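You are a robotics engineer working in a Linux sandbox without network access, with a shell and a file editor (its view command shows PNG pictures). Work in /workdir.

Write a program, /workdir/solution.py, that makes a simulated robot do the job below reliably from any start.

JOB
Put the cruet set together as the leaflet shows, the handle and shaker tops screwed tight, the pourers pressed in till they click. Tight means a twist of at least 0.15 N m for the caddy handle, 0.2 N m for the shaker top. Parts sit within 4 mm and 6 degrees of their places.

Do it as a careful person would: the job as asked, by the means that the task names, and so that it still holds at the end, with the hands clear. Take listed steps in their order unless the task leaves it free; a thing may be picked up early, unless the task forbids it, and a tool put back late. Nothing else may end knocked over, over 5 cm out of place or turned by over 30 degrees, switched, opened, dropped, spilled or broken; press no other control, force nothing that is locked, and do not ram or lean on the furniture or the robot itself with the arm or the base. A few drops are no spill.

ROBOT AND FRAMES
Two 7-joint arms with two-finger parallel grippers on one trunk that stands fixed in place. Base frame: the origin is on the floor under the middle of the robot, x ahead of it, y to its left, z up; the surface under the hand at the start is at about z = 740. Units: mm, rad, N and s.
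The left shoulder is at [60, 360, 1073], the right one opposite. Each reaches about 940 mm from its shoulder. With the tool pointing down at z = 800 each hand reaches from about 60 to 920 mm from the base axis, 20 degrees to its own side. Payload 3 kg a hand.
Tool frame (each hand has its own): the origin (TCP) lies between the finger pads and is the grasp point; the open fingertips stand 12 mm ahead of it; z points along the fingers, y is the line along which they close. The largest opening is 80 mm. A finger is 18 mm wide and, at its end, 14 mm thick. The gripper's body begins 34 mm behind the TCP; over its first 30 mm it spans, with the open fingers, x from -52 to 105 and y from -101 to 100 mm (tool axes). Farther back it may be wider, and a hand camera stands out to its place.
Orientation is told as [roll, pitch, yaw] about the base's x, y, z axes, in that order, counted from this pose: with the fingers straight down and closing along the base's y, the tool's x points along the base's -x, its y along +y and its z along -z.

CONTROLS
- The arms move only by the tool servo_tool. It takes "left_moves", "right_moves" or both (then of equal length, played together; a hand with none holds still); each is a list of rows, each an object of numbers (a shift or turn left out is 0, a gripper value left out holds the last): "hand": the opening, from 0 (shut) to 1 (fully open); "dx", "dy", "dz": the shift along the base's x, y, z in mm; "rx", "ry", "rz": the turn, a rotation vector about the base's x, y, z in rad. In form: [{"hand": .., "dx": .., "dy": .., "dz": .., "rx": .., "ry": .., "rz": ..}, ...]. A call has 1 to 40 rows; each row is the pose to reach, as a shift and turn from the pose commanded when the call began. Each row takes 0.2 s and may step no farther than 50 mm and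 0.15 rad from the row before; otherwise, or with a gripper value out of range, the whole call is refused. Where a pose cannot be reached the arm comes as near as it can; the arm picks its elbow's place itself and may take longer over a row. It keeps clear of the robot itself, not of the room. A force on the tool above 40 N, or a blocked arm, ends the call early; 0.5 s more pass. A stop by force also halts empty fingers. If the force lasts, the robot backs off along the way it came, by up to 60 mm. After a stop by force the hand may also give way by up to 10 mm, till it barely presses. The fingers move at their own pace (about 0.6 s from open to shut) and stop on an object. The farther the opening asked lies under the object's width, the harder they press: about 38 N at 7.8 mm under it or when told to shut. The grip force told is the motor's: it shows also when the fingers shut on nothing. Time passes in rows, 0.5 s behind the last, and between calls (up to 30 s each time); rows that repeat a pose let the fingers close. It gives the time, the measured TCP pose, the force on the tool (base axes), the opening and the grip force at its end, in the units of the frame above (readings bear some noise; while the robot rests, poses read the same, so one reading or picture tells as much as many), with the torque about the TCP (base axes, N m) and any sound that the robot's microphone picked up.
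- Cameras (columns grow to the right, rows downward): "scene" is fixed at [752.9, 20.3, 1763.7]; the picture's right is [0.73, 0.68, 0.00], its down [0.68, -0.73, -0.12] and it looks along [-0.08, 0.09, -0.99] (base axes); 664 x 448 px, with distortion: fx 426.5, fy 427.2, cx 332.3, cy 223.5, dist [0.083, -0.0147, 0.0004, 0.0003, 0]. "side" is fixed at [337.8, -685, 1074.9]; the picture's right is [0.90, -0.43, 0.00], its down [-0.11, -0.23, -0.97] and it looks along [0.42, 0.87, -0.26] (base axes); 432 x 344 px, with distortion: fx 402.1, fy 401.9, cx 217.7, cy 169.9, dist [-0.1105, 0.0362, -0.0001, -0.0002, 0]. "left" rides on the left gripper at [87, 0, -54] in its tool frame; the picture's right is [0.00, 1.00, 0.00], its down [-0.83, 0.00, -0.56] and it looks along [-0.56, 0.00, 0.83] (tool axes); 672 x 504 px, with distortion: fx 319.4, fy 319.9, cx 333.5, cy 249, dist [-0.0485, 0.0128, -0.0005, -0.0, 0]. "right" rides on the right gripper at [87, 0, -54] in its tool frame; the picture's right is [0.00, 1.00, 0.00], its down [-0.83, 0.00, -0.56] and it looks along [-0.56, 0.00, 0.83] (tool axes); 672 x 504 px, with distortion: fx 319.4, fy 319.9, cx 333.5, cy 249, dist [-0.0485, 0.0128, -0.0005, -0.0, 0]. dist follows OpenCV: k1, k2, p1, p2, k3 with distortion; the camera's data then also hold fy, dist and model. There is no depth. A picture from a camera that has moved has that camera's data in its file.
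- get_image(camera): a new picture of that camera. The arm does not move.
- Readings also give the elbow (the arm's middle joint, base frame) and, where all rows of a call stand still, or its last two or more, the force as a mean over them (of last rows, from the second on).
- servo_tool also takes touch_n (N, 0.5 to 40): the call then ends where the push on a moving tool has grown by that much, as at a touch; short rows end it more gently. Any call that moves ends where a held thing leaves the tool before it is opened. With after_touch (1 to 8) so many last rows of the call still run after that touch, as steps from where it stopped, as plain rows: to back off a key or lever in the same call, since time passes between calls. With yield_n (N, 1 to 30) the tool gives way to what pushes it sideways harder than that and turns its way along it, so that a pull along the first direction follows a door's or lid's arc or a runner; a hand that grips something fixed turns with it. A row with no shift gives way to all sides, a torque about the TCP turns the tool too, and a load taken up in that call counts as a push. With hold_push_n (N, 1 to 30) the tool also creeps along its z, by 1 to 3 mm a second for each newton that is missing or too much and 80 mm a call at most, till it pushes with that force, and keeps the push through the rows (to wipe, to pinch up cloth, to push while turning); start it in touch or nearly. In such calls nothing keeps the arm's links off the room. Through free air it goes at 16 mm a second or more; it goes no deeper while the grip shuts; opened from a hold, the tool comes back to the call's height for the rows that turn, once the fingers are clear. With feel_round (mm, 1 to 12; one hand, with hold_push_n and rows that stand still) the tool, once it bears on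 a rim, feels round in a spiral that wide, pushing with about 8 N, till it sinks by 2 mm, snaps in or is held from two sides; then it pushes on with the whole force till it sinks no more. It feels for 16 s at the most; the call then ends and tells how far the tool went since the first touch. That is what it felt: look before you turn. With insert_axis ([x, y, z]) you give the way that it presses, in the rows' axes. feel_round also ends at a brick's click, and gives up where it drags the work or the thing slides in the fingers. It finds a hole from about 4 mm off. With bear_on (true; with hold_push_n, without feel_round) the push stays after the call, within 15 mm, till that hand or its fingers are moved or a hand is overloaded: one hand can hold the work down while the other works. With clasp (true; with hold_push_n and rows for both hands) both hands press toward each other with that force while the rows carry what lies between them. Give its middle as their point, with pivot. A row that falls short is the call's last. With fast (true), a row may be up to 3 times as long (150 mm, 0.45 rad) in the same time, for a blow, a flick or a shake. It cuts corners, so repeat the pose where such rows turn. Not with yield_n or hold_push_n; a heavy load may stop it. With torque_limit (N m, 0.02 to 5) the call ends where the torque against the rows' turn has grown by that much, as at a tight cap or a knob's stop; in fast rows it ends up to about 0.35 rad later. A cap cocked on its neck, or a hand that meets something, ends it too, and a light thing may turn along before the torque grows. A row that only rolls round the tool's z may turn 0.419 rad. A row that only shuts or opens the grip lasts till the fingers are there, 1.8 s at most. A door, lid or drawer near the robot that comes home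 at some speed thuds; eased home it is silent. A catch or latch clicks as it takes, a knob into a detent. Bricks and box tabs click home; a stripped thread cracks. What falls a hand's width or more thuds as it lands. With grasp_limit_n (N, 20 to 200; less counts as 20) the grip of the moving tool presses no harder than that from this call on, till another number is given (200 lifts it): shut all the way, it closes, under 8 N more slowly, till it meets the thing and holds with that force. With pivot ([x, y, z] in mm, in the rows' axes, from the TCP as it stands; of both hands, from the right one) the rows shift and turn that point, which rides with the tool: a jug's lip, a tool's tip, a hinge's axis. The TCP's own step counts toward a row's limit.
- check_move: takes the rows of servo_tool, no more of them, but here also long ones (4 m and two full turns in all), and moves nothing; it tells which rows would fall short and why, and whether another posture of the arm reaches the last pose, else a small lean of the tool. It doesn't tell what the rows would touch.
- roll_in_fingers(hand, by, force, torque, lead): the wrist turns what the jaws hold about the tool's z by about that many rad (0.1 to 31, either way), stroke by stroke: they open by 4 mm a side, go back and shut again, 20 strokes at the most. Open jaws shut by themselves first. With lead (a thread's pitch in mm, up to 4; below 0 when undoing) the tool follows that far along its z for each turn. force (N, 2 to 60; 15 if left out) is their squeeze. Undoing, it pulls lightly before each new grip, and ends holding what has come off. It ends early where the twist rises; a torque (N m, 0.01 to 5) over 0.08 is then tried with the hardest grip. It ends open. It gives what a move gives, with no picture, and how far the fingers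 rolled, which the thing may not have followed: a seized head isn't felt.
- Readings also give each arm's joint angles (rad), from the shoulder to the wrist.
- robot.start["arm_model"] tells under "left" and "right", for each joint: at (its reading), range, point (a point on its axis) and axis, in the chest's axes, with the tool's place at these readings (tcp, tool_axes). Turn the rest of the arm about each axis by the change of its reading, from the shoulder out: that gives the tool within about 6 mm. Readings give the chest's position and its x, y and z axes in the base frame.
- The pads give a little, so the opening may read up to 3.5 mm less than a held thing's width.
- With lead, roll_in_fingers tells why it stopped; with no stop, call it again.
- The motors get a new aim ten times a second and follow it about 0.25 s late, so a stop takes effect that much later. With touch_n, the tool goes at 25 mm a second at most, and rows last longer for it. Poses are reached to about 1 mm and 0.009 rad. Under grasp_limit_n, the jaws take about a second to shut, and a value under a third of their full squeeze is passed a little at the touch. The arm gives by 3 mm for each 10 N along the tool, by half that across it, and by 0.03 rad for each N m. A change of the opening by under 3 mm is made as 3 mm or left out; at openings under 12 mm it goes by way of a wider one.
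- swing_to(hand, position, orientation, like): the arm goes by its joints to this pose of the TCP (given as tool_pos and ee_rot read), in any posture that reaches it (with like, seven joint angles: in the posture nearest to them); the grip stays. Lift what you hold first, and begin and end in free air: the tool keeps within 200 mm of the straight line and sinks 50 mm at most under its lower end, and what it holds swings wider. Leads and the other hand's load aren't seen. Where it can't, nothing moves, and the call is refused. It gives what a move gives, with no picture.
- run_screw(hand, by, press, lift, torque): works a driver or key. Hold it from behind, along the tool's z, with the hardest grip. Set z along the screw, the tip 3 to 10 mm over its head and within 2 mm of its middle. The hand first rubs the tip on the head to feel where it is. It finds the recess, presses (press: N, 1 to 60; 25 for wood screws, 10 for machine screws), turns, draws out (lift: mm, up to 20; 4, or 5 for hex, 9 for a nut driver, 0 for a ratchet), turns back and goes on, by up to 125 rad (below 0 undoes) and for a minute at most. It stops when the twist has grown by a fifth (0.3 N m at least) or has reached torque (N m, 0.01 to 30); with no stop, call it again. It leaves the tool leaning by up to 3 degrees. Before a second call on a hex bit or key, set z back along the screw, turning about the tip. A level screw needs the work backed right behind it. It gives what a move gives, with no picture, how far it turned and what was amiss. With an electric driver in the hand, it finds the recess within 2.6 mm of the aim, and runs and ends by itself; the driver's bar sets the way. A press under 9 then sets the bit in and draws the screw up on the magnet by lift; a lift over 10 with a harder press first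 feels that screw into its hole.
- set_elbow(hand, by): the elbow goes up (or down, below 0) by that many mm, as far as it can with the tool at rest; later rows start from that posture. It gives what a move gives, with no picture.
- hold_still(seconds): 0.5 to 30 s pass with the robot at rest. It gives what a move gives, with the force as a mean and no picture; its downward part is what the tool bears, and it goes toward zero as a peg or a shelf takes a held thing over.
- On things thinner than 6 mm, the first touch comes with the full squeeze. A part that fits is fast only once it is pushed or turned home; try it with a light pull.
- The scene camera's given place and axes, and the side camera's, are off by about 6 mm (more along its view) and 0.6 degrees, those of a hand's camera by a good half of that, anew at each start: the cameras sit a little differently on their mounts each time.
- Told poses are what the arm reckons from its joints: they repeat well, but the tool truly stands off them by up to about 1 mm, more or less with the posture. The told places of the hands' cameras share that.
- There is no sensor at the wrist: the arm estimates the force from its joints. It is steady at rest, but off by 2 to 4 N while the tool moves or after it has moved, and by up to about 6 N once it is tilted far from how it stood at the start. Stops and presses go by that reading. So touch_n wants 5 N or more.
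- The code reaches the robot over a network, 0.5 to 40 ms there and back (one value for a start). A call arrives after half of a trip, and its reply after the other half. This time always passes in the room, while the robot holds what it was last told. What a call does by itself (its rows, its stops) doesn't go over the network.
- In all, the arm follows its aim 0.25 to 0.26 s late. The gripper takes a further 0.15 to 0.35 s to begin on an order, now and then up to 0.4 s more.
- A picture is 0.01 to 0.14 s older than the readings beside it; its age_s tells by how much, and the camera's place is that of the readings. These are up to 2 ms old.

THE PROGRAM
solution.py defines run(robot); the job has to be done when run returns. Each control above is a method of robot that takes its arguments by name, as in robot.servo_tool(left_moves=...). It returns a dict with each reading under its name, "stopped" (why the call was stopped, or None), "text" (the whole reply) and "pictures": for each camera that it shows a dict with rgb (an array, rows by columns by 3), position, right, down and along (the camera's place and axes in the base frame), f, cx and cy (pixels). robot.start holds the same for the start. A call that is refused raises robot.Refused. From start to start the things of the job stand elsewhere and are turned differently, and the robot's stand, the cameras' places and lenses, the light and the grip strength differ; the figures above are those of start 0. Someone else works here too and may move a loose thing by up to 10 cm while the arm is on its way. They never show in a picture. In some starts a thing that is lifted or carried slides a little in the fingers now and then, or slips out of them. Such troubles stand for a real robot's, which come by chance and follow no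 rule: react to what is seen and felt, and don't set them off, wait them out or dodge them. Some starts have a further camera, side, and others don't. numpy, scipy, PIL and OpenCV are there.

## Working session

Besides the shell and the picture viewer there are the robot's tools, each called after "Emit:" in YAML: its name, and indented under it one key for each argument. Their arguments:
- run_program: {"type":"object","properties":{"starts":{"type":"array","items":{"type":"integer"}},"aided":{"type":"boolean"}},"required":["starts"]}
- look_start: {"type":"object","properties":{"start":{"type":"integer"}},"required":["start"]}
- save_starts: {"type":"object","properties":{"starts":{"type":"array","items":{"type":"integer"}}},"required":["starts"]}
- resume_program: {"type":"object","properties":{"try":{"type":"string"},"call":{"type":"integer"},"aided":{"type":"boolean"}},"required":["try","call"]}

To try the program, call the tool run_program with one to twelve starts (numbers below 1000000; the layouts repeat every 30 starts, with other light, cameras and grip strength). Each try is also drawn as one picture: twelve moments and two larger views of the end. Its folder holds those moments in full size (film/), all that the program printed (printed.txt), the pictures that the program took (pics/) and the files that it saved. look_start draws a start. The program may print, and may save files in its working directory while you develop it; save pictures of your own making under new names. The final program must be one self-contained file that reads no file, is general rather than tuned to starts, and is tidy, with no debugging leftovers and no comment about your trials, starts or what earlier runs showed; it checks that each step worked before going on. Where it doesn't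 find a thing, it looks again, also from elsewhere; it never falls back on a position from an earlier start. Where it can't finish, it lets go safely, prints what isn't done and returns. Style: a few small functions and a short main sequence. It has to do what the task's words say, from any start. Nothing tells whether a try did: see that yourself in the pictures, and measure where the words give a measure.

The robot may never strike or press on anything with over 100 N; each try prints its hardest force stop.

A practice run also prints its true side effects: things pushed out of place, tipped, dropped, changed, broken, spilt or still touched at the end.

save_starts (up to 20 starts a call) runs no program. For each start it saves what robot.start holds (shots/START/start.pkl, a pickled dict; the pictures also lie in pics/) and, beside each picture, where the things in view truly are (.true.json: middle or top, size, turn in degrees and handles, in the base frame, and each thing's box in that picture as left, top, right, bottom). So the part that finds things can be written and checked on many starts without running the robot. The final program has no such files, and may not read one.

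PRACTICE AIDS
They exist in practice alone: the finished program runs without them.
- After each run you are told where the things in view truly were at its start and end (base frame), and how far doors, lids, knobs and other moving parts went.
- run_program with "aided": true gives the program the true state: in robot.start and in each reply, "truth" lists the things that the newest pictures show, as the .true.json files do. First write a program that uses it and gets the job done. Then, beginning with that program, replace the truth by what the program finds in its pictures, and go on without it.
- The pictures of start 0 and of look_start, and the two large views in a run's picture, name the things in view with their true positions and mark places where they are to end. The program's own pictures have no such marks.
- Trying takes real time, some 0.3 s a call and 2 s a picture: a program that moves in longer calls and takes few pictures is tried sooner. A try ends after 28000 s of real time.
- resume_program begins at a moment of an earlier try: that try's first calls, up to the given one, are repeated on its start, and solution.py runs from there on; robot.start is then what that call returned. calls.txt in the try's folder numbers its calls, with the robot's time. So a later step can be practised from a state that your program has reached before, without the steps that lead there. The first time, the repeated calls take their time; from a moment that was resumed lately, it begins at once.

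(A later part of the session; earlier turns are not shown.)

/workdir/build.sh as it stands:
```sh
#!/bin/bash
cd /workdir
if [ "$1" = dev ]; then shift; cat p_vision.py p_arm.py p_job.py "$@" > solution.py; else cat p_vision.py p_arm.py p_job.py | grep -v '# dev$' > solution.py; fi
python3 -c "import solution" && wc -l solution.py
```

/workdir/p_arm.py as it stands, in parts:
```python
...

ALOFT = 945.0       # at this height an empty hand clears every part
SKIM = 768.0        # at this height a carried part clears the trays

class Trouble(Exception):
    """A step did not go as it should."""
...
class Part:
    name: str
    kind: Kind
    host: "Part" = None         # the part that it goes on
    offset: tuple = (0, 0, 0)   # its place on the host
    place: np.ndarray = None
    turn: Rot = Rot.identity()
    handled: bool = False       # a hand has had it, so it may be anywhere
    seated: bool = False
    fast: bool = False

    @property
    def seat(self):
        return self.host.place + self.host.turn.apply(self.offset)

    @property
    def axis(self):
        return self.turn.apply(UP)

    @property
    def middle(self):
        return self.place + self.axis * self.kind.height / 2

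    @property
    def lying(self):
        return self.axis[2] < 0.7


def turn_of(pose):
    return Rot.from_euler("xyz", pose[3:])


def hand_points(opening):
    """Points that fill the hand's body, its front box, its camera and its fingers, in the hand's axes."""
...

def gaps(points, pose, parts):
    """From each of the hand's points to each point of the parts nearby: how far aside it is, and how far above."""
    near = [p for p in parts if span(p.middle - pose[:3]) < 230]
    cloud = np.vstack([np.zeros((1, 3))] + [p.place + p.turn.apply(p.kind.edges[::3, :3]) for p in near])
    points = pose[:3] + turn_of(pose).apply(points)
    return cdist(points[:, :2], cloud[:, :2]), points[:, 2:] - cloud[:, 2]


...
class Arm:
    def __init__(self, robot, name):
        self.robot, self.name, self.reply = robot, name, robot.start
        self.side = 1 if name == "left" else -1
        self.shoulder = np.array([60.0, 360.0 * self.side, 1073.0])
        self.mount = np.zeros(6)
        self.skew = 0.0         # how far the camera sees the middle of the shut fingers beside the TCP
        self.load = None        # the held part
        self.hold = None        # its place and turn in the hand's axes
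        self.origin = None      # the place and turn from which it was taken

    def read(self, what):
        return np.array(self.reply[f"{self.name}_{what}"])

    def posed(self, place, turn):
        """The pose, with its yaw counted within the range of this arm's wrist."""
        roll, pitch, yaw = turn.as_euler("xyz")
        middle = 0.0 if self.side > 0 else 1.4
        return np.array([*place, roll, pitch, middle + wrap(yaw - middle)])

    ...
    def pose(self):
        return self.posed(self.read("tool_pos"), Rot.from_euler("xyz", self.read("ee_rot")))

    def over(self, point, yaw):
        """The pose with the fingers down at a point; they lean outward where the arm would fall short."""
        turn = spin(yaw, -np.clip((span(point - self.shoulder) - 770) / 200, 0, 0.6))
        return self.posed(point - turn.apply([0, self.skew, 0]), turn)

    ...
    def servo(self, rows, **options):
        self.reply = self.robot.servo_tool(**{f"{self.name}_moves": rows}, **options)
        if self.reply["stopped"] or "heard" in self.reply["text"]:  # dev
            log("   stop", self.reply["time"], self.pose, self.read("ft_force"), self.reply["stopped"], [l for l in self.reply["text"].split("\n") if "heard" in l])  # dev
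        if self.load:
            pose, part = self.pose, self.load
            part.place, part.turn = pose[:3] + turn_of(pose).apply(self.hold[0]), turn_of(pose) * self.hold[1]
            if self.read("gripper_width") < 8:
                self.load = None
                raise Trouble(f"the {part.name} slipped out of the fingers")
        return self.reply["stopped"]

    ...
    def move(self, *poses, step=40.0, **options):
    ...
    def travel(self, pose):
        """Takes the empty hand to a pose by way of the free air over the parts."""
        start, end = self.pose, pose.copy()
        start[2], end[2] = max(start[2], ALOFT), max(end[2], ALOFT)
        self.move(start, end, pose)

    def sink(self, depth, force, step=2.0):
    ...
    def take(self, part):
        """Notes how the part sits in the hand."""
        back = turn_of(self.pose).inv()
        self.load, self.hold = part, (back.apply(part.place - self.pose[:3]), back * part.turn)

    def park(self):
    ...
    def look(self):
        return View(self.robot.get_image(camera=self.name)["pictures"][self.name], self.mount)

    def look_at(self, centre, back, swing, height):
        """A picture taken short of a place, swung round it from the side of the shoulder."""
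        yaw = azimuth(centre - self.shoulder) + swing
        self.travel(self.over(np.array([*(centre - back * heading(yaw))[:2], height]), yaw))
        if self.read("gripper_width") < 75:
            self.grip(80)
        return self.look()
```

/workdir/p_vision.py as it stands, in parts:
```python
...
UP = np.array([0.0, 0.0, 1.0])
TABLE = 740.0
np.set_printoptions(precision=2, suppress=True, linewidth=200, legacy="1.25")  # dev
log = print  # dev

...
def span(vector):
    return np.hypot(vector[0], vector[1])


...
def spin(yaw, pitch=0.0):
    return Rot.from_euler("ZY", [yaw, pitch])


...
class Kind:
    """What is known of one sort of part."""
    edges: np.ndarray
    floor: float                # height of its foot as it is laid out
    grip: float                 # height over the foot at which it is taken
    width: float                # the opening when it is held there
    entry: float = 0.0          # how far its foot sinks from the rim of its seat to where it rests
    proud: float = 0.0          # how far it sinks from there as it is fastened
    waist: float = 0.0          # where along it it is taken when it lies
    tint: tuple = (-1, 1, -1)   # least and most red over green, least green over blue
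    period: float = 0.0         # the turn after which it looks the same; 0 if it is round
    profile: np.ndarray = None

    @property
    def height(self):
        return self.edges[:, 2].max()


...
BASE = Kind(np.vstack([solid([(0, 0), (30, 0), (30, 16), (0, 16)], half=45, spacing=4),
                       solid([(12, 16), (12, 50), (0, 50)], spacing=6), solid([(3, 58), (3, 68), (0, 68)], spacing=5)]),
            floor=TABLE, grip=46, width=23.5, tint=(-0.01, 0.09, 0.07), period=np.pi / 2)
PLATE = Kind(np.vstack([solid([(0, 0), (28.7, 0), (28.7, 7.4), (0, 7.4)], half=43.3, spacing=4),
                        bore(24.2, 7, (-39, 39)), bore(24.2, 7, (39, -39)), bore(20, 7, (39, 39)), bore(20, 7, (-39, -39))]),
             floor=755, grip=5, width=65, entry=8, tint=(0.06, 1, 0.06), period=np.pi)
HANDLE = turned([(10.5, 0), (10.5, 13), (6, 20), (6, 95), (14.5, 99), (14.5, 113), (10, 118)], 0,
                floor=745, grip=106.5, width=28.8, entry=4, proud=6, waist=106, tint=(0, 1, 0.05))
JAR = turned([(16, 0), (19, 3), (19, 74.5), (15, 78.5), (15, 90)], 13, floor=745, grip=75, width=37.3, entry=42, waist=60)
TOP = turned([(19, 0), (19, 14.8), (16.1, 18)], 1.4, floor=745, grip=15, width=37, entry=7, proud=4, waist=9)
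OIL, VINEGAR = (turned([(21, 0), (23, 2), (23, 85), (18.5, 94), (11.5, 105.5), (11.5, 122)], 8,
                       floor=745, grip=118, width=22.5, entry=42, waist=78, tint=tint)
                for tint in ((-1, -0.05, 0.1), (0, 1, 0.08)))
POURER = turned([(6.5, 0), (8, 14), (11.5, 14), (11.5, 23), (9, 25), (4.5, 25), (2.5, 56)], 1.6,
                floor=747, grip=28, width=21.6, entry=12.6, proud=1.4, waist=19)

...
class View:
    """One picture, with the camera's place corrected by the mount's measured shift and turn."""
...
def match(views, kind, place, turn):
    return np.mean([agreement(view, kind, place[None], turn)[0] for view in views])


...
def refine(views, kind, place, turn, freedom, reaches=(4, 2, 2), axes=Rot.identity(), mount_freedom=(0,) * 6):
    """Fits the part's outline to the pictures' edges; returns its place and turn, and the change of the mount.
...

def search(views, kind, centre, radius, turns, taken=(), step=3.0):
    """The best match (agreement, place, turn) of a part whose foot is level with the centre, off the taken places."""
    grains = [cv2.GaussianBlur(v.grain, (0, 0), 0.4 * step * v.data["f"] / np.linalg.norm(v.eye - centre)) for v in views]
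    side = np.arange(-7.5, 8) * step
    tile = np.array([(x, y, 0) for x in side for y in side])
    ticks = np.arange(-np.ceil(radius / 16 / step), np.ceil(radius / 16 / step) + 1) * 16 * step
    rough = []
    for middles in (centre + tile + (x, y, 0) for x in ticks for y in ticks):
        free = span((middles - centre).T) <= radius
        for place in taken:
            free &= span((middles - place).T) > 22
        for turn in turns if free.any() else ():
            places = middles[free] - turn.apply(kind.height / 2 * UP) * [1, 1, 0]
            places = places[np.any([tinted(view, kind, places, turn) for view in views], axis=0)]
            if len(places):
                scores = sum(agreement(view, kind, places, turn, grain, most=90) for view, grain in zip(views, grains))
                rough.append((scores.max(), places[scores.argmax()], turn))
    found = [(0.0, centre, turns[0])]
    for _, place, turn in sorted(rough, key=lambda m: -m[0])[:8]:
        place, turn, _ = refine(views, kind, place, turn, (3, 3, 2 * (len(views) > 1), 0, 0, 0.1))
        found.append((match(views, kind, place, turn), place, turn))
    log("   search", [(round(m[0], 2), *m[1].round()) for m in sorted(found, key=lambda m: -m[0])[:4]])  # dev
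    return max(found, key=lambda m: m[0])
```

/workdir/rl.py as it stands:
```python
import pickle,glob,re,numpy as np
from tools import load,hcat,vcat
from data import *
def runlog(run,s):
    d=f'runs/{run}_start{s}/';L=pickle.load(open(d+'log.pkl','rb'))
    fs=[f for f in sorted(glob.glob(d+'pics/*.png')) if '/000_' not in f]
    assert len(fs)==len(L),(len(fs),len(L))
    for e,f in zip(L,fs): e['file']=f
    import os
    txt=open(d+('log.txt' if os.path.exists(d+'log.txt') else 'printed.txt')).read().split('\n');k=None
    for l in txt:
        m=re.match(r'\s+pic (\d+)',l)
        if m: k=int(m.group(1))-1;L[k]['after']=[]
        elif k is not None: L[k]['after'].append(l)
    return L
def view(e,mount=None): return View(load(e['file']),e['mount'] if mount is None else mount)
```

View /workdir/v/a.png

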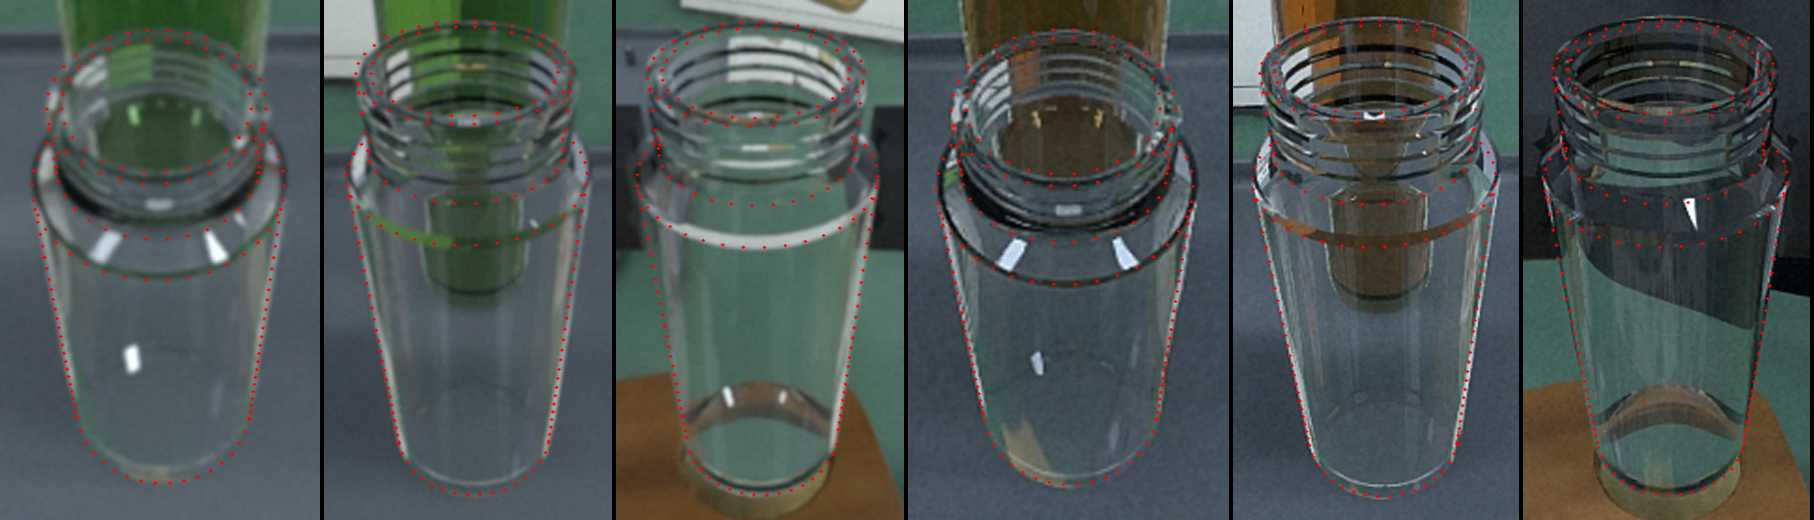

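```bash
cd /workdir
grep -h -o '"name": "pourer"[^}]*"tilt": [1-9][0-9]*' runs/014_*/log.json | sort | uniq -c | cut -c1-220 | head -5
python3 - <<'EOF'
v=open('p_vision.py').read()
v=v.replace('''log = print  # dev''','''log = lambda *a, f=open("log.txt", "w", buffering=1): print(*a, file=f)  # dev''')
v=v.replace('''def search(views, kind, centre, radius, turns, taken=(), step=3.0):''','''def leeway(kind, turn):
    """How far a resting part may be off in a fit; one that stands on its foot keeps to its floor."""
    if kind is PLATE or turn.apply(UP)[2] < 0.7:
        return 3, 3, 2, 0.04, 0.04, 0.1
    return 3, 3, 0, 0, 0, 0.1 * bool(kind.period)


def search(views, kind, centre, radius, turns, taken=(), step=3.0):''')
v=v.replace("refine(views, kind, place, turn, (3, 3, 2 * (len(views) > 1), 0, 0, 0.1))","refine(views, kind, place, turn, leeway(kind, turn), (6, 3, 2, 2))")
v=v.replace("entry=42, waist=60)","entry=42, waist=66)").replace("entry=42, waist=78,","entry=42, waist=80,").replace("proud=1.4, waist=19)","proud=1.4, waist=27)")
open('p_vision.py','w').write(v)

a=open('p_arm.py').read()
a=a.replace('''        self.skew = 0.0         # how far the camera sees the middle of the shut fingers beside the TCP
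''','')
a=a.replace('''        turn = spin(yaw, -np.clip((span(point - self.shoulder) - 770) / 200, 0, 0.6))
        return self.posed(point - turn.apply([0, self.skew, 0]), turn)''','''        return self.posed(point, spin(yaw, -np.clip((span(point - self.shoulder) - 770) / 200, 0, 0.6)))''')
a=a.replace('''        self.origin = None      # the place and turn from which it was taken
''','''        self.width = 0.0        # the opening at which it was taken
        self.spare = None       # a free spot of the table on this arm's side
''')
a=a.replace('''            if self.read("gripper_width") < 8:''','''            if abs(self.read("gripper_width") - self.width) > 3:''')
a=a.replace('''raise Trouble(f"the {part.name} slipped out of the fingers")''','''raise Trouble(f"the {part.name} slipped in the fingers")''')
a=a.replace('''        start, end = self.pose, pose.copy()
        start[2], end[2] = max(start[2], ALOFT), max(end[2], ALOFT)
        self.move(start, end, pose)
''','''        self.move(aloft(self.pose), aloft(pose), pose)
''')
a=a.replace('''def gaps(points, pose, parts):''','''def level(pose, height):
    return np.array([*pose[:2], height, *pose[3:]])


def aloft(pose):
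    """The pose raised, if need be, till the empty hand clears every part."""
    return level(pose, max(pose[2], ALOFT - turn_of(pose).apply(hand_points(0))[:, 2].min()))


def gaps(points, pose, parts):''')
a=a.replace('''ALOFT = 945.0       # at this height an empty hand clears every part
SKIM = 768.0        # at this height a carried part clears the trays''','''ALOFT = 933.0       # what is higher than this clears every part
SKIM = 768.0        # what is higher than this clears the trays''')
a=a.replace('''        self.load, self.hold = part, (back.apply(part.place - self.pose[:3]), back * part.turn)
''','''        self.load, self.width = part, self.read("gripper_width")
        self.hold = back.apply(part.place - self.pose[:3]), back * part.turn
''')
a=a.replace('''        return View(self.robot.get_image(camera=self.name)["pictures"][self.name], self.mount)
''','''        """A picture from the hand's camera, whose place is reckoned from the TCP so that the two agree."""
        reply = self.robot.get_image(camera=self.name)
        data = reply["pictures"][self.name]
        position = reply[f"{self.name}_tool_pos"] - np.dot([42.0, 93.5], [data["down"], data["along"]])
        note(self, reply)  # dev
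        return View({**data, "position": position}, self.mount)
''')
a=a.replace('''    handled: bool = False       # a hand has had it, so it may be anywhere''','''    handled: bool = False       # it has left the place where it was laid out''')
open('p_arm.py','w').write(a)
EOF
cat > p_job.py <<'EOF'


# ---------------------------------------------------------------- finding

SEEN = 0.36         # the agreement from which a part counts as found
STILL_THERE = 0.22  # the agreement from which a part counts as being where it is expected
FAR_STATIONS = [(200, 0, 1080), (170, -0.7, 980), (170, 0.7, 980)]
NEAR_STATIONS = [(0, 0, 950), (0, 0, 830), (0, -1.5, 860), (0, 1.5, 860)]


def standing(kind):
    return [spin(yaw) for yaw in np.arange(-np.pi, kind.period - np.pi, 0.14)] or [spin(0)]


def calibrate(arm, base, stations, radius):
    """Finds the base, and from pictures of it from several sides, how the hand's camera truly sits."""
    for first in range(3):
        views = [arm.look_at(base.place, *stations[first])]
        score, place, turn = search(views, BASE, np.array([*base.place[:2], TABLE]), radius, standing(BASE))
        if score < 0.6:
            continue
        base.place = place
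        views += [arm.look_at(place, *station) for k, station in enumerate(stations) if k != first]
        place, turn, change = refine(views, BASE, place, turn, (10, 10, 0, 0, 0, 0.1), (16, 12, 8, 4, 2, 2, 2),
                                     mount_freedom=(5, 5, 5, 0.01, 0.01, 0.01))
        scores = [match([View(view.data, arm.mount + change)], BASE, place, turn) for view in views]
        log(" calibrate", arm.name, place, np.array(scores), (arm.mount + change) * [1, 1, 1, 57, 57, 57])  # dev
        if min(scores) > 0.55:
            base.place, base.turn, arm.mount = place, turn, arm.mount + change
            return
    raise Trouble("the base is not to be seen")


def postures(part, parts):
    """The heights of the foot and the turns in which the part may be found."""
    kind = part.kind
    if not part.handled or kind is BASE:
        return [(kind.floor, standing(kind))]
    floors = [TABLE, TABLE + 5, TABLE + 15] + [TABLE + 58] * parts[1].seated
    lying = [spin(yaw, np.pi / 2) for yaw in np.arange(0, 2 * np.pi, 0.15)]
    return ([(floor, standing(kind)) for floor in floors] +
            [(floor + kind.profile[:, 0].max(), lying) for floor in floors if kind.waist])


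def spot(views, part, centre, radius, others, parts):
    """Searches the pictures for the part, away from the others; tells whether it was found."""
    taken = [p.middle for p in others if p.place is not None and not p.kind.period]
    score, place, turn = max((search(views, part.kind, np.array([*centre[:2], floor]), radius, turns, taken)
                              for floor, turns in postures(part, parts)), key=lambda found: found[0])
    log(" spot", part.name, round(score, 2), place, turn.apply(UP))  # dev
    if score > SEEN:
        part.place, part.turn = place, turn
    return score > SEEN


def locate(arm, wanted, centre, radius, parts):
    """Finds the wanted parts round a centre, looking again from other sides and from farther off if need be."""
    missing = list(wanted)
    for scope, swing in ((radius, 0), (radius, 0.6), (radius + 100, -0.5), (320, 0)):
        views = [arm.look_at(centre, scope / 2, swing + side, min(850 + 0.8 * scope, 1090)) for side in (-0.4, 0.4)]
        for part in list(missing):
            if spot(views, part, centre, scope, [p for p in parts if p not in missing], parts):
                missing.remove(part)
        if not missing:
            return views
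        for part in missing:
            part.handled |= part.place is not None
    raise Trouble(f"the {missing[0].name} is not to be seen")


def find_again(arm, part, parts):
    """Finds a loose part anew; if it is not where it was, also its neighbours, lest one be taken for it."""
    before = part.middle
    views = locate(arm, [part], before, 130, parts)
    if span(part.middle - before) > 10:
        part.handled = True
        loose = [p for p in parts if not p.seated and span(p.middle - before) < 130]
        for k, neighbour in enumerate(sorted(loose, key=lambda p: p.kind is JAR)):
            log("  neighbour")  # dev
    return views


def measure(views, part, freedom, reaches=(8, 4, 2, 2), axes=Rot.identity()):
    """Sharpens the part's place by the pictures; the newest of them must show it there."""
    place, turn, _ = refine(views, part.kind, part.place, part.turn, freedom, reaches, axes)
    score = match(views[-1:], part.kind, place, turn)
    log("   measure", part.name, round(score, 2), place, place - part.place, np.degrees((turn * part.turn.inv()).as_rotvec()))  # dev
    if score < STILL_THERE:
        raise Trouble(f"the {part.name} is not where it was")
    part.place, part.turn = place, turn
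EOF
```

```text
      1 "name": "pourer", "centre": [553.0, 157.0, 769.0], "size": [23.0, 23.0, 56.0], "yaw": -131.0, "tilt": 94
     16 "name": "pourer", "centre": [609.0, 110.0, 751.0], "size": [23.0, 23.0, 56.0], "yaw": -47.0, "tilt": 90
      1 "name": "pourer", "centre": [711.0, 295.0, 914.0], "size": [23.0, 23.0, 56.0], "yaw": 85.0, "tilt": 1
      1 "name": "pourer", "centre": [711.0, 295.0, 915.0], "size": [23.0, 23.0, 56.0], "yaw": 86.0, "tilt": 1
```

```bash
cd /workdir && grep -h " locate" runs/016_*/printed.txt | sed 's/ (array.*//; s/ of the.* / /; s/first \|second //; s/ locate //' | awk '{k=$1; v=$NF; a[k]=a[k]" "v} END{for(k in a){n=split(a[k],x," "); asort(x); printf "%s n=%d:",k,n; for(i=1;i<=n&&i<=9;i++) printf " %s",x[i]; print " .. "x[n]}}' 2>/dev/null || python3 - <<'EOF'
import re,glob,collections
d=collections.defaultdict(list)
for f in glob.glob('runs/016_*/printed.txt'):
    for l in open(f):
        m=re.match(r' locate (.*?) ([\d.]+) ',l)
        if m: d[re.sub('first |second | of the.*','',m.group(1))].append(float(m.group(2)))
for k,v in d.items(): print(k,len(v),sorted(v)[:9],max(v))
EOF
```

```text
jar n=34: 0.38 0.38 0.39 0.4 0.4 0.43 0.45 0.46 0.46 .. 0.63
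oil n=12: 0.56 0.57 0.57 0.6 0.6 0.6 0.61 0.61 0.65 .. 0.72
base n=8: 0.85 0.85 0.86 0.86 0.87 0.87 0.87 0.87 .. 0.87
vinegar n=12: 0.57 0.6 0.6 0.61 0.62 0.62 0.63 0.64 0.67 .. 0.74
gallery n=16: 0.88 0.89 0.9 0.92 0.92 0.92 0.92 0.92 0.93 .. 0.94
top n=24: 0.71 0.72 0.73 0.75 0.75 0.77 0.77 0.78 0.78 .. 0.85
pourer n=18: 0.41 0.41 0.41 0.42 0.43 0.44 0.44 0.45 0.46 .. 0.52
handle n=16: 0.48 0.5 0.55 0.57 0.59 0.6 0.62 0.63 0.63 .. 0.72
```

```bash
cd /workdir && python3 - <<'EOF'
v=open('p_vision.py').read()
v=v.replace('''    tint: tuple = (-1, 1, -1)''','''    seen: float = 0.36          # the agreement with a picture from which it counts as found
    tint: tuple = (-1, 1, -1)''')
v=v.replace("width=23.5, tint","width=23.5, seen=0.6, tint").replace("entry=8, tint","entry=8, seen=0.55, tint")
v=v.replace("proud=4, waist=9)","proud=4, waist=15, seen=0.5)").replace("waist=80, tint","waist=80, seen=0.42, tint").replace("waist=27)","waist=27, seen=0.32)")
open('p_vision.py','w').write(v)
EOF
cat > p_job.py <<'EOF'


# ---------------------------------------------------------------- finding

STILL_THERE = 0.22      # the agreement from which a part counts as being where it is expected
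FAR_STATIONS = [(200, 0, 1080), (170, -0.7, 980), (170, 0.7, 980)]
NEAR_STATIONS = [(0, 0, 950), (0, 0, 830), (0, -1.5, 860), (0, 1.5, 860)]


def standing(kind):
    return [spin(yaw) for yaw in np.arange(-np.pi, kind.period - np.pi, 0.14)] or [spin(0)]


def calibrate(arm, base, stations, radius):
    """Finds the base, and from pictures of it from several sides, how the hand's camera truly sits."""
    for first in range(3):
        views = [arm.look_at(base.place, *stations[first])]
        score, place, turn = search(views, BASE, level(base.place, TABLE), radius, standing(BASE))
        if score < BASE.seen:
            continue
        base.place = place
        views += [arm.look_at(place, *station) for k, station in enumerate(stations) if k != first]
        place, turn, change = refine(views, BASE, place, turn, (10, 10, 0, 0, 0, 0.1), (16, 12, 8, 4, 2, 2, 2),
                                     mount_freedom=(5, 5, 5, 0.01, 0.01, 0.01))
        scores = [match([View(view.data, arm.mount + change)], BASE, place, turn) for view in views]
        log(" calibrate", arm.name, place, np.array(scores), (arm.mount + change) * [1, 1, 1, 57, 57, 57])  # dev
        if min(scores) > BASE.seen:
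            base.place, base.turn, arm.mount = place, turn, arm.mount + change
            return
    raise Trouble("the base is not to be seen")


def postures(part, parts):
    """The heights of the foot and the turns in which the part may be found."""
    kind = part.kind
    if not part.handled or kind is BASE:
        return [(kind.floor, standing(kind))]
    on_plate = [TABLE + 58] * parts[1].seated
    lying = [spin(yaw, np.pi / 2) for yaw in np.arange(0, 2 * np.pi, 0.1)]
    return ([(floor, standing(kind)) for floor in [TABLE, TABLE + 5, TABLE + 16] + on_plate] +
            [(floor + kind.profile[:, 0].max(), lying) for floor in [TABLE + 2] + on_plate if kind.waist])


def sighted(views, part, centre, radius, options, others):
    """Searches the pictures for the part in these postures, away from the others; tells whether it was found."""
    taken = [p.middle for p in others if not p.kind.period]
    score, place, turn = max((search(views, part.kind, level(centre, floor), radius, turns, taken)
                              for floor, turns in options), key=lambda found: found[0])
    log(" sighted", part.name, radius, round(score, 2), place, turn.apply(UP))  # dev
    if score > part.kind.seen:
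        part.place, part.turn = place, turn
    return score > part.kind.seen


def locate(arm, wanted, centre, radius, parts):
    """Finds the wanted parts round a centre, looking again from other sides and from farther off if need be.

    The loose parts beside them are checked as well, so that none is taken for another. Clear glass comes last.
    """
    for scope, swing in ((radius, 0), (radius, 0.6), (radius + 100, -0.5), (320, 0)):
        views = [arm.look_at(centre, scope / 2, swing + side, min(850 + 0.8 * scope, 1090)) for side in (-0.4, 0.4)]
        known = [p for p in parts if p.place is not None and not (p in wanted and p.handled)]
        for part in [p for p in known if not p.seated and not p.kind.period and span(p.middle - centre) < 120]:
            if not sighted(views, part, part.middle, 6, [(part.place[2], [part.turn])], []):
                known.remove(part)
        for part in sorted(parts, key=lambda p: p.kind is JAR):
            if part in wanted and (part not in known or part.kind.period):
                part.handled |= part.place is not None and not part.kind.period
                found = sighted(views, part, centre, scope, postures(part, parts), known)
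                wanted = [p for p in wanted if p is not part or not found]
            elif part not in known and part.place is not None:
                found = sighted(views, part, part.place, 110, [(part.kind.floor, standing(part.kind))], known)
            else:
                wanted, found = [p for p in wanted if p is not part], False
            known += [part] * found
        if not wanted:
            return
    raise Trouble(f"the {wanted[0].name} is not to be seen")
EOF
```

```text
(no output)
```

```bash
cd /workdir && ls && cat build.sh && cat p_vision.py
```

```text
build.sh
data.py
devlib.py
e1.py
e10.py
e11.py
e2.py
e3.py
e4.py
e5.py
e6.py
e7.py
e8.py
e9.py
fitdim.py
hooks.py
mk.sh
mont.py
mounts.pkl
old_vision.py
p_arm.py
p_job.py
p_vision.py
pics
rl.py
runs
shots
solution.py
start0
t1.py
t10.py
t11.py
t12.py
t13.py
t2.py
t3.py
t4.py
t5.py
t6.py
t7.py
t8.py
t9.py
t_list.py
tools.py
v
#!/bin/bash
cd /workdir
if [ "$1" = dev ]; then shift; cat p_vision.py p_arm.py p_job.py "$@" > solution.py; else cat p_vision.py p_arm.py p_job.py | grep -v '# dev$' > solution.py; fi
python3 -c "import solution" && wc -l solution.py
"""Assembles the cruet set: base, gallery plate, handle, jars, shaker tops, bottles, pourers.

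Lengths are in mm and angles in rad. A part's place is the middle of its foot. A hand's pose is
[x, y, z, roll, pitch, yaw]; with all angles at zero the fingers point down and the camera is at the back.
"""
from dataclasses import dataclass

import cv2
import numpy as np
from scipy.spatial.distance import cdist
from scipy.spatial.transform import Rotation as Rot

UP = np.array([0.0, 0.0, 1.0])
TABLE = 740.0
np.set_printoptions(precision=2, suppress=True, linewidth=200, legacy="1.25")  # dev
log = lambda *a, f=open("log.txt", "w", buffering=1): print(*a, file=f)  # dev


def heading(angle):
    return np.array([np.cos(angle), np.sin(angle), 0.0])


def azimuth(vector):
    return np.arctan2(vector[1], vector[0])


def span(vector):
    return np.hypot(vector[0], vector[1])


def wrap(angle, period=2 * np.pi):
    return (angle + period / 2) % period - period / 2


def spin(yaw, pitch=0.0):
    return Rot.from_euler("ZY", [yaw, pitch])


# ---------------------------------------------------------------- shapes

def solid(profile, half=0.0, at=(0.0, 0.0), spacing=3.0):
    """Edge points of a (radius, height) profile swept round an axis, or round a square of that half width.

    A row holds the place, the edge's direction, the normals of its two faces, and 1 for a crease.
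    """
    profile = np.array(profile, float)
    steps = np.diff(profile, axis=0)
    faces = steps[:, ::-1] * [1, -1] / np.hypot(*steps.T)[:, None]
    centre, rows = np.array([*at, 0.0]), []

    def normal(face, angle):
        return face[0] * heading(angle) + face[1] * UP

    for (r, z), below, above in zip(profile[1:-1], faces, faces[1:]):
        count = max(3, round(r * np.pi / 2 / spacing))
        for side in np.arange(4) * np.pi / 2:
            out, along = heading(side), heading(side + np.pi / 2)
            rim = [(half * out + s * along, side) for s in np.arange(spacing / 2 - half, half, spacing)]
            rim += [(half * (out + along), side + (k + 0.5) / count * np.pi / 2) for k in range(count)]
            rows += [[*(centre + p + r * heading(a) + z * UP), *heading(a + np.pi / 2),
                      *normal(below, a), *normal(above, a), below @ above < 0.86] for p, a in rim]
    for start, step, face in zip(profile, steps, faces):
        count = round(abs(step[1]) / spacing) if face[0] > 0 and not half else 0
        for r, z in (start + step * (k + 0.5) / count for k in range(count)):
            rows += [[*(centre + r * heading(a) + z * UP), *normal(step / np.hypot(*step), a),
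                      *normal(face, a - np.pi / 24), *normal(face, a + np.pi / 24), 0]
                     for a in np.arange(24) * np.pi / 12]
    return np.array(rows)


def bore(radius, height, at):
    return solid([(radius + 5, height), (radius, height), (radius, 0), (radius + 5, 0)], at=at, spacing=4)


@dataclass(eq=False)
class Kind:
    """What is known of one sort of part."""
    edges: np.ndarray
    floor: float                # height of its foot as it is laid out
    grip: float                 # height over the foot at which it is taken
    width: float                # the opening when it is held there
    entry: float = 0.0          # how far its foot sinks from the rim of its seat to where it rests
    proud: float = 0.0          # how far it sinks from there as it is fastened
    waist: float = 0.0          # where along it it is taken when it lies
    seen: float = 0.36          # the agreement with a picture from which it counts as found
    tint: tuple = (-1, 1, -1)   # least and most red over green, least green over blue
    period: float = 0.0         # the turn after which it looks the same; 0 if it is round
    profile: np.ndarray = None

    @property
    def height(self):
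        return self.edges[:, 2].max()


def turned(profile, mouth, **facts):
    top = profile[-1][1]
    edges = solid([(0, 0), *profile, (mouth, top)] + [(mouth, top - 1)] * (mouth > 0))
    return Kind(edges, profile=np.array(profile, float), **facts)


BASE = Kind(np.vstack([solid([(0, 0), (30, 0), (30, 16), (0, 16)], half=45, spacing=4),
                       solid([(12, 16), (12, 50), (0, 50)], spacing=6), solid([(3, 58), (3, 68), (0, 68)], spacing=5)]),
            floor=TABLE, grip=46, width=23.5, seen=0.6, tint=(-0.01, 0.09, 0.07), period=np.pi / 2)
PLATE = Kind(np.vstack([solid([(0, 0), (28.7, 0), (28.7, 7.4), (0, 7.4)], half=43.3, spacing=4),
                        bore(24.2, 7, (-39, 39)), bore(24.2, 7, (39, -39)), bore(20, 7, (39, 39)), bore(20, 7, (-39, -39))]),
             floor=755, grip=5, width=65, entry=8, seen=0.55, tint=(0.06, 1, 0.06), period=np.pi)
HANDLE = turned([(10.5, 0), (10.5, 13), (6, 20), (6, 95), (14.5, 99), (14.5, 113), (10, 118)], 0,
                floor=745, grip=106.5, width=28.8, entry=4, proud=6, waist=106, tint=(0, 1, 0.05))
JAR = turned([(16, 0), (19, 3), (19, 74.5), (15, 78.5), (15, 90)], 13, floor=745, grip=75, width=37.3, entry=42, waist=66)
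TOP = turned([(19, 0), (19, 14.8), (16.1, 18)], 1.4, floor=745, grip=15, width=37, entry=7, proud=4, waist=15, seen=0.5)
OIL, VINEGAR = (turned([(21, 0), (23, 2), (23, 85), (18.5, 94), (11.5, 105.5), (11.5, 122)], 8,
                       floor=745, grip=118, width=22.5, entry=42, waist=80, seen=0.42, tint=tint)
                for tint in ((-1, -0.05, 0.1), (0, 1, 0.08)))
POURER = turned([(6.5, 0), (8, 14), (11.5, 14), (11.5, 23), (9, 25), (4.5, 25), (2.5, 56)], 1.6,
                floor=747, grip=28, width=21.6, entry=12.6, proud=1.4, waist=27, seen=0.32)


# ---------------------------------------------------------------- seeing

class View:
    """One picture, with the camera's place corrected by the mount's measured shift and turn."""

    def __init__(self, data, mount=np.zeros(6)):
        self.data, self.mount = data, np.array(mount, float)
        self.axes = np.array([data["right"], data["down"], data["along"]], float)
        self.eye = data["position"] + self.mount[:3] @ self.axes
        self.rgb = cv2.GaussianBlur(data["rgb"].astype(np.float32), (0, 0), 0.7)
        self.rgb *= 100 / np.median(self.rgb.max(axis=2))
        gx, gy = (cv2.Sobel(self.rgb, cv2.CV_32F, *d, scale=1 / 8) for d in ((1, 0), (0, 1)))
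        xx, yy, xy = (cv2.GaussianBlur(g.sum(2), (0, 0), 0.9) for g in (gx * gx, gy * gy, gx * gy))
        strength = xx + yy + 3 * np.median(xx + yy) + 1.5
        self.grain = np.dstack([xx - yy, 2 * xy]) / strength[..., None]

    def project(self, points, mount=None):
        mount = self.mount if mount is None else mount
        axes = Rot.from_rotvec(mount[3:]).as_matrix() @ self.axes
        q = (points - (self.data["position"] + mount[:3] @ self.axes)) @ axes.T
        depth = np.maximum(q[..., 2], 1.0)
        x, y = np.clip(q[..., 0] / depth, -2, 2), np.clip(q[..., 1] / depth, -2, 2)
        k1, k2, p1, p2, k3 = self.data.get("dist", np.zeros(5))
        r = x * x + y * y
        scale = 1 + r * (k1 + r * (k2 + r * k3))
        u = x * scale + 2 * p1 * x * y + p2 * (r + 2 * x * x)
        v = y * scale + 2 * p2 * x * y + p1 * (r + 2 * y * y)
        return np.stack([self.data["f"] * u + self.data["cx"],
                         self.data.get("fy", self.data["f"]) * v + self.data["cy"]], -1)

    def outline(self, kind, place, turn):
        """The part's edge points that the camera sees, with their unit normals in the picture."""
        eye = turn.inv().apply(self.eye - place)
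        first, second = (((eye - kind.edges[:, :3]) * kind.edges[:, k:k + 3]).sum(1) > 0 for k in (6, 9))
        seen = kind.edges[(first != second) | (first & (kind.edges[:, 12] > 0))]
        if kind.profile is not None:
            rays = seen[:, :3] + np.geomspace(0.01, 0.4, 16)[:, None, None] * (eye - seen[:, :3])
            girth = np.interp(rays[..., 2], kind.profile[:, 1], kind.profile[:, 0], 0, 0)
            seen = seen[(np.hypot(rays[..., 0], rays[..., 1]) > girth - 0.7).all(0)]
        points = place + turn.apply(seen[:, :3])
        along = self.project(points + 0.1 * turn.apply(seen[:, 3:6])) - self.project(points)
        return seen[:, :3], along[:, ::-1] * [1, -1] / (np.hypot(*along.T)[:, None] + 1e-12)


def sample(image, pixels):
    return cv2.remap(image, pixels.astype(np.float32), None, cv2.INTER_LINEAR, borderMode=cv2.BORDER_CONSTANT)


def agreement(view, kind, places, turn, grain=None, most=1000):
    """How well the picture's edges run along the part's outline, at each of some neighbouring places."""
    points, normals = view.outline(kind, places.mean(0), turn)
    some = np.linspace(0, len(points) - 1, min(most, len(points))).astype(int)
    found = sample(view.grain if grain is None else grain, view.project(places[:, None] + turn.apply(points[some])))
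    nx, ny = normals[some].T
    return (found[..., 0] * (nx * nx - ny * ny) + found[..., 1] * 2 * nx * ny).mean(1)


def match(views, kind, place, turn):
    return np.mean([agreement(view, kind, place[None], turn)[0] for view in views])


def nearest_edges(view, pixels, normals, reach):
    """For each point the distance along its normal to the best edge within reach, and that edge's weight."""
    steps = np.arange(-reach - 1, reach + 1.01, 0.5)
    colours = sample(view.rgb, pixels[:, None] + steps[None, :, None] * normals[:, None])
    slope = np.linalg.norm(colours[:, 2:] - colours[:, :-2], axis=2)
    peak = (slope[:, 1:-1] >= slope[:, :-2]) & (slope[:, 1:-1] > slope[:, 2:])
    merit = peak * slope[:, 1:-1] * np.exp(-(steps[2:-2] / reach) ** 2)
    rows, best = np.arange(len(pixels)), merit.argmax(1)
    left, mid, right = (slope[rows, best + k] for k in range(3))
    offset = steps[best + 2] + 0.25 * (right - left) / np.maximum(2 * mid - left - right, 1e-6)
    inside = (colours.sum(2) > 0).all(1) & (merit.max(1) > 0)
    return np.where(inside, offset, 0), inside * mid ** 2 / (mid ** 2 + 30)


def refine(views, kind, place, turn, freedom, reaches=(4, 2, 2), axes=Rot.identity(), mount_freedom=(0,) * 6):
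    """Fits the part's outline to the pictures' edges; returns its place and turn, and the change of the mount.

    A freedom tells how far each shift along the axes, and each turn about them, may well be off.
    """
    scale = np.array([*freedom, *mount_freedom], float)
    free = np.eye(12)[scale > 0] * scale
    x = np.zeros(len(free))

    def state(x):
        change = x @ free
        return place + axes.apply(change[:3]), Rot.from_rotvec(axes.apply(change[3:6])) * turn, change[6:]

    def pixels(view, points, x):
        p, r, mount = state(x)
        return view.project(p + r.apply(points), view.mount + mount)

    for reach in reaches:
        slopes, gaps, weights = [], [], []
        for view in views:
            points, normals = view.outline(kind, *state(x)[:2])
            now = pixels(view, points, x)
            gap, weight = nearest_edges(view, now, normals, reach)
            slopes.append(np.array([((pixels(view, points, x + d) - now) * normals).sum(1) / 1e-3
                                    for d in 1e-3 * np.eye(len(x))]).T)
            gaps.append(gap)
            weights.append(weight)
        slopes, gaps, weights = np.vstack(slopes), np.hstack(gaps), np.hstack(weights)
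        step = np.zeros(len(x))
        for spread in np.geomspace(reach, max(0.4, reach / 5), 8):
            w = weights / (1 + ((gaps - slopes @ step) / spread) ** 2) ** 2
            step = np.linalg.solve(slopes.T @ (w[:, None] * slopes) + np.eye(len(x)), slopes.T @ (w * gaps) - x)
        x = x + step
    return state(x)


def tinted(view, kind, places, turn):
    """Whether the picture has the part's colour where the part would be, at each place."""
    probes = ([28 * heading(a) + 10 * UP for a in np.arange(4) * np.pi / 2] if kind.period
              else np.outer([0.4, 0.6, 0.7, 0.9], kind.height * UP))
    colour = np.median(sample(view.rgb, view.project(places[:, None] + turn.apply(probes))), axis=1)
    red, green, blue = colour.T / np.maximum(colour.sum(1), 1)
    return (kind.tint[0] < red - green) & (red - green < kind.tint[1]) & (green - blue > kind.tint[2]) & (green > 0)


def leeway(kind, turn):
    """How far a resting part may be off in a fit; one that stands on its foot keeps to its floor."""
    if kind is PLATE or turn.apply(UP)[2] < 0.7:
        return 3, 3, 2, 0.04, 0.04, 0.1
    return 3, 3, 0, 0, 0, 0.1 * bool(kind.period)


def search(views, kind, centre, radius, turns, taken=(), step=3.0):
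    """The best match (agreement, place, turn) of a part whose foot is level with the centre, off the taken places."""
    grains = [cv2.GaussianBlur(v.grain, (0, 0), 0.4 * step * v.data["f"] / np.linalg.norm(v.eye - centre)) for v in views]
    side = np.arange(-7.5, 8) * step
    tile = np.array([(x, y, 0) for x in side for y in side])
    ticks = np.arange(-np.ceil(radius / 16 / step), np.ceil(radius / 16 / step) + 1) * 16 * step
    rough = []
    for middles in (centre + tile + (x, y, 0) for x in ticks for y in ticks):
        free = span((middles - centre).T) <= radius
        for place in taken:
            free &= span((middles - place).T) > 22
        for turn in turns if free.any() else ():
            places = middles[free] - turn.apply(kind.height / 2 * UP) * [1, 1, 0]
            places = places[np.any([tinted(view, kind, places, turn) for view in views], axis=0)]
            if len(places):
                scores = sum(agreement(view, kind, places, turn, grain, most=90) for view, grain in zip(views, grains))
                rough.append((scores.max(), places[scores.argmax()], turn))
    found = [(0.0, centre, turns[0])]
    for _, place, turn in sorted(rough, key=lambda m: -m[0])[:8]:
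        place, turn, _ = refine(views, kind, place, turn, leeway(kind, turn), (6, 3, 2, 2))
        found.append((match(views, kind, place, turn), place, turn))
    log("   search", [(round(m[0], 2), *m[1].round()) for m in sorted(found, key=lambda m: -m[0])[:4]])  # dev
    return max(found, key=lambda m: m[0])
```

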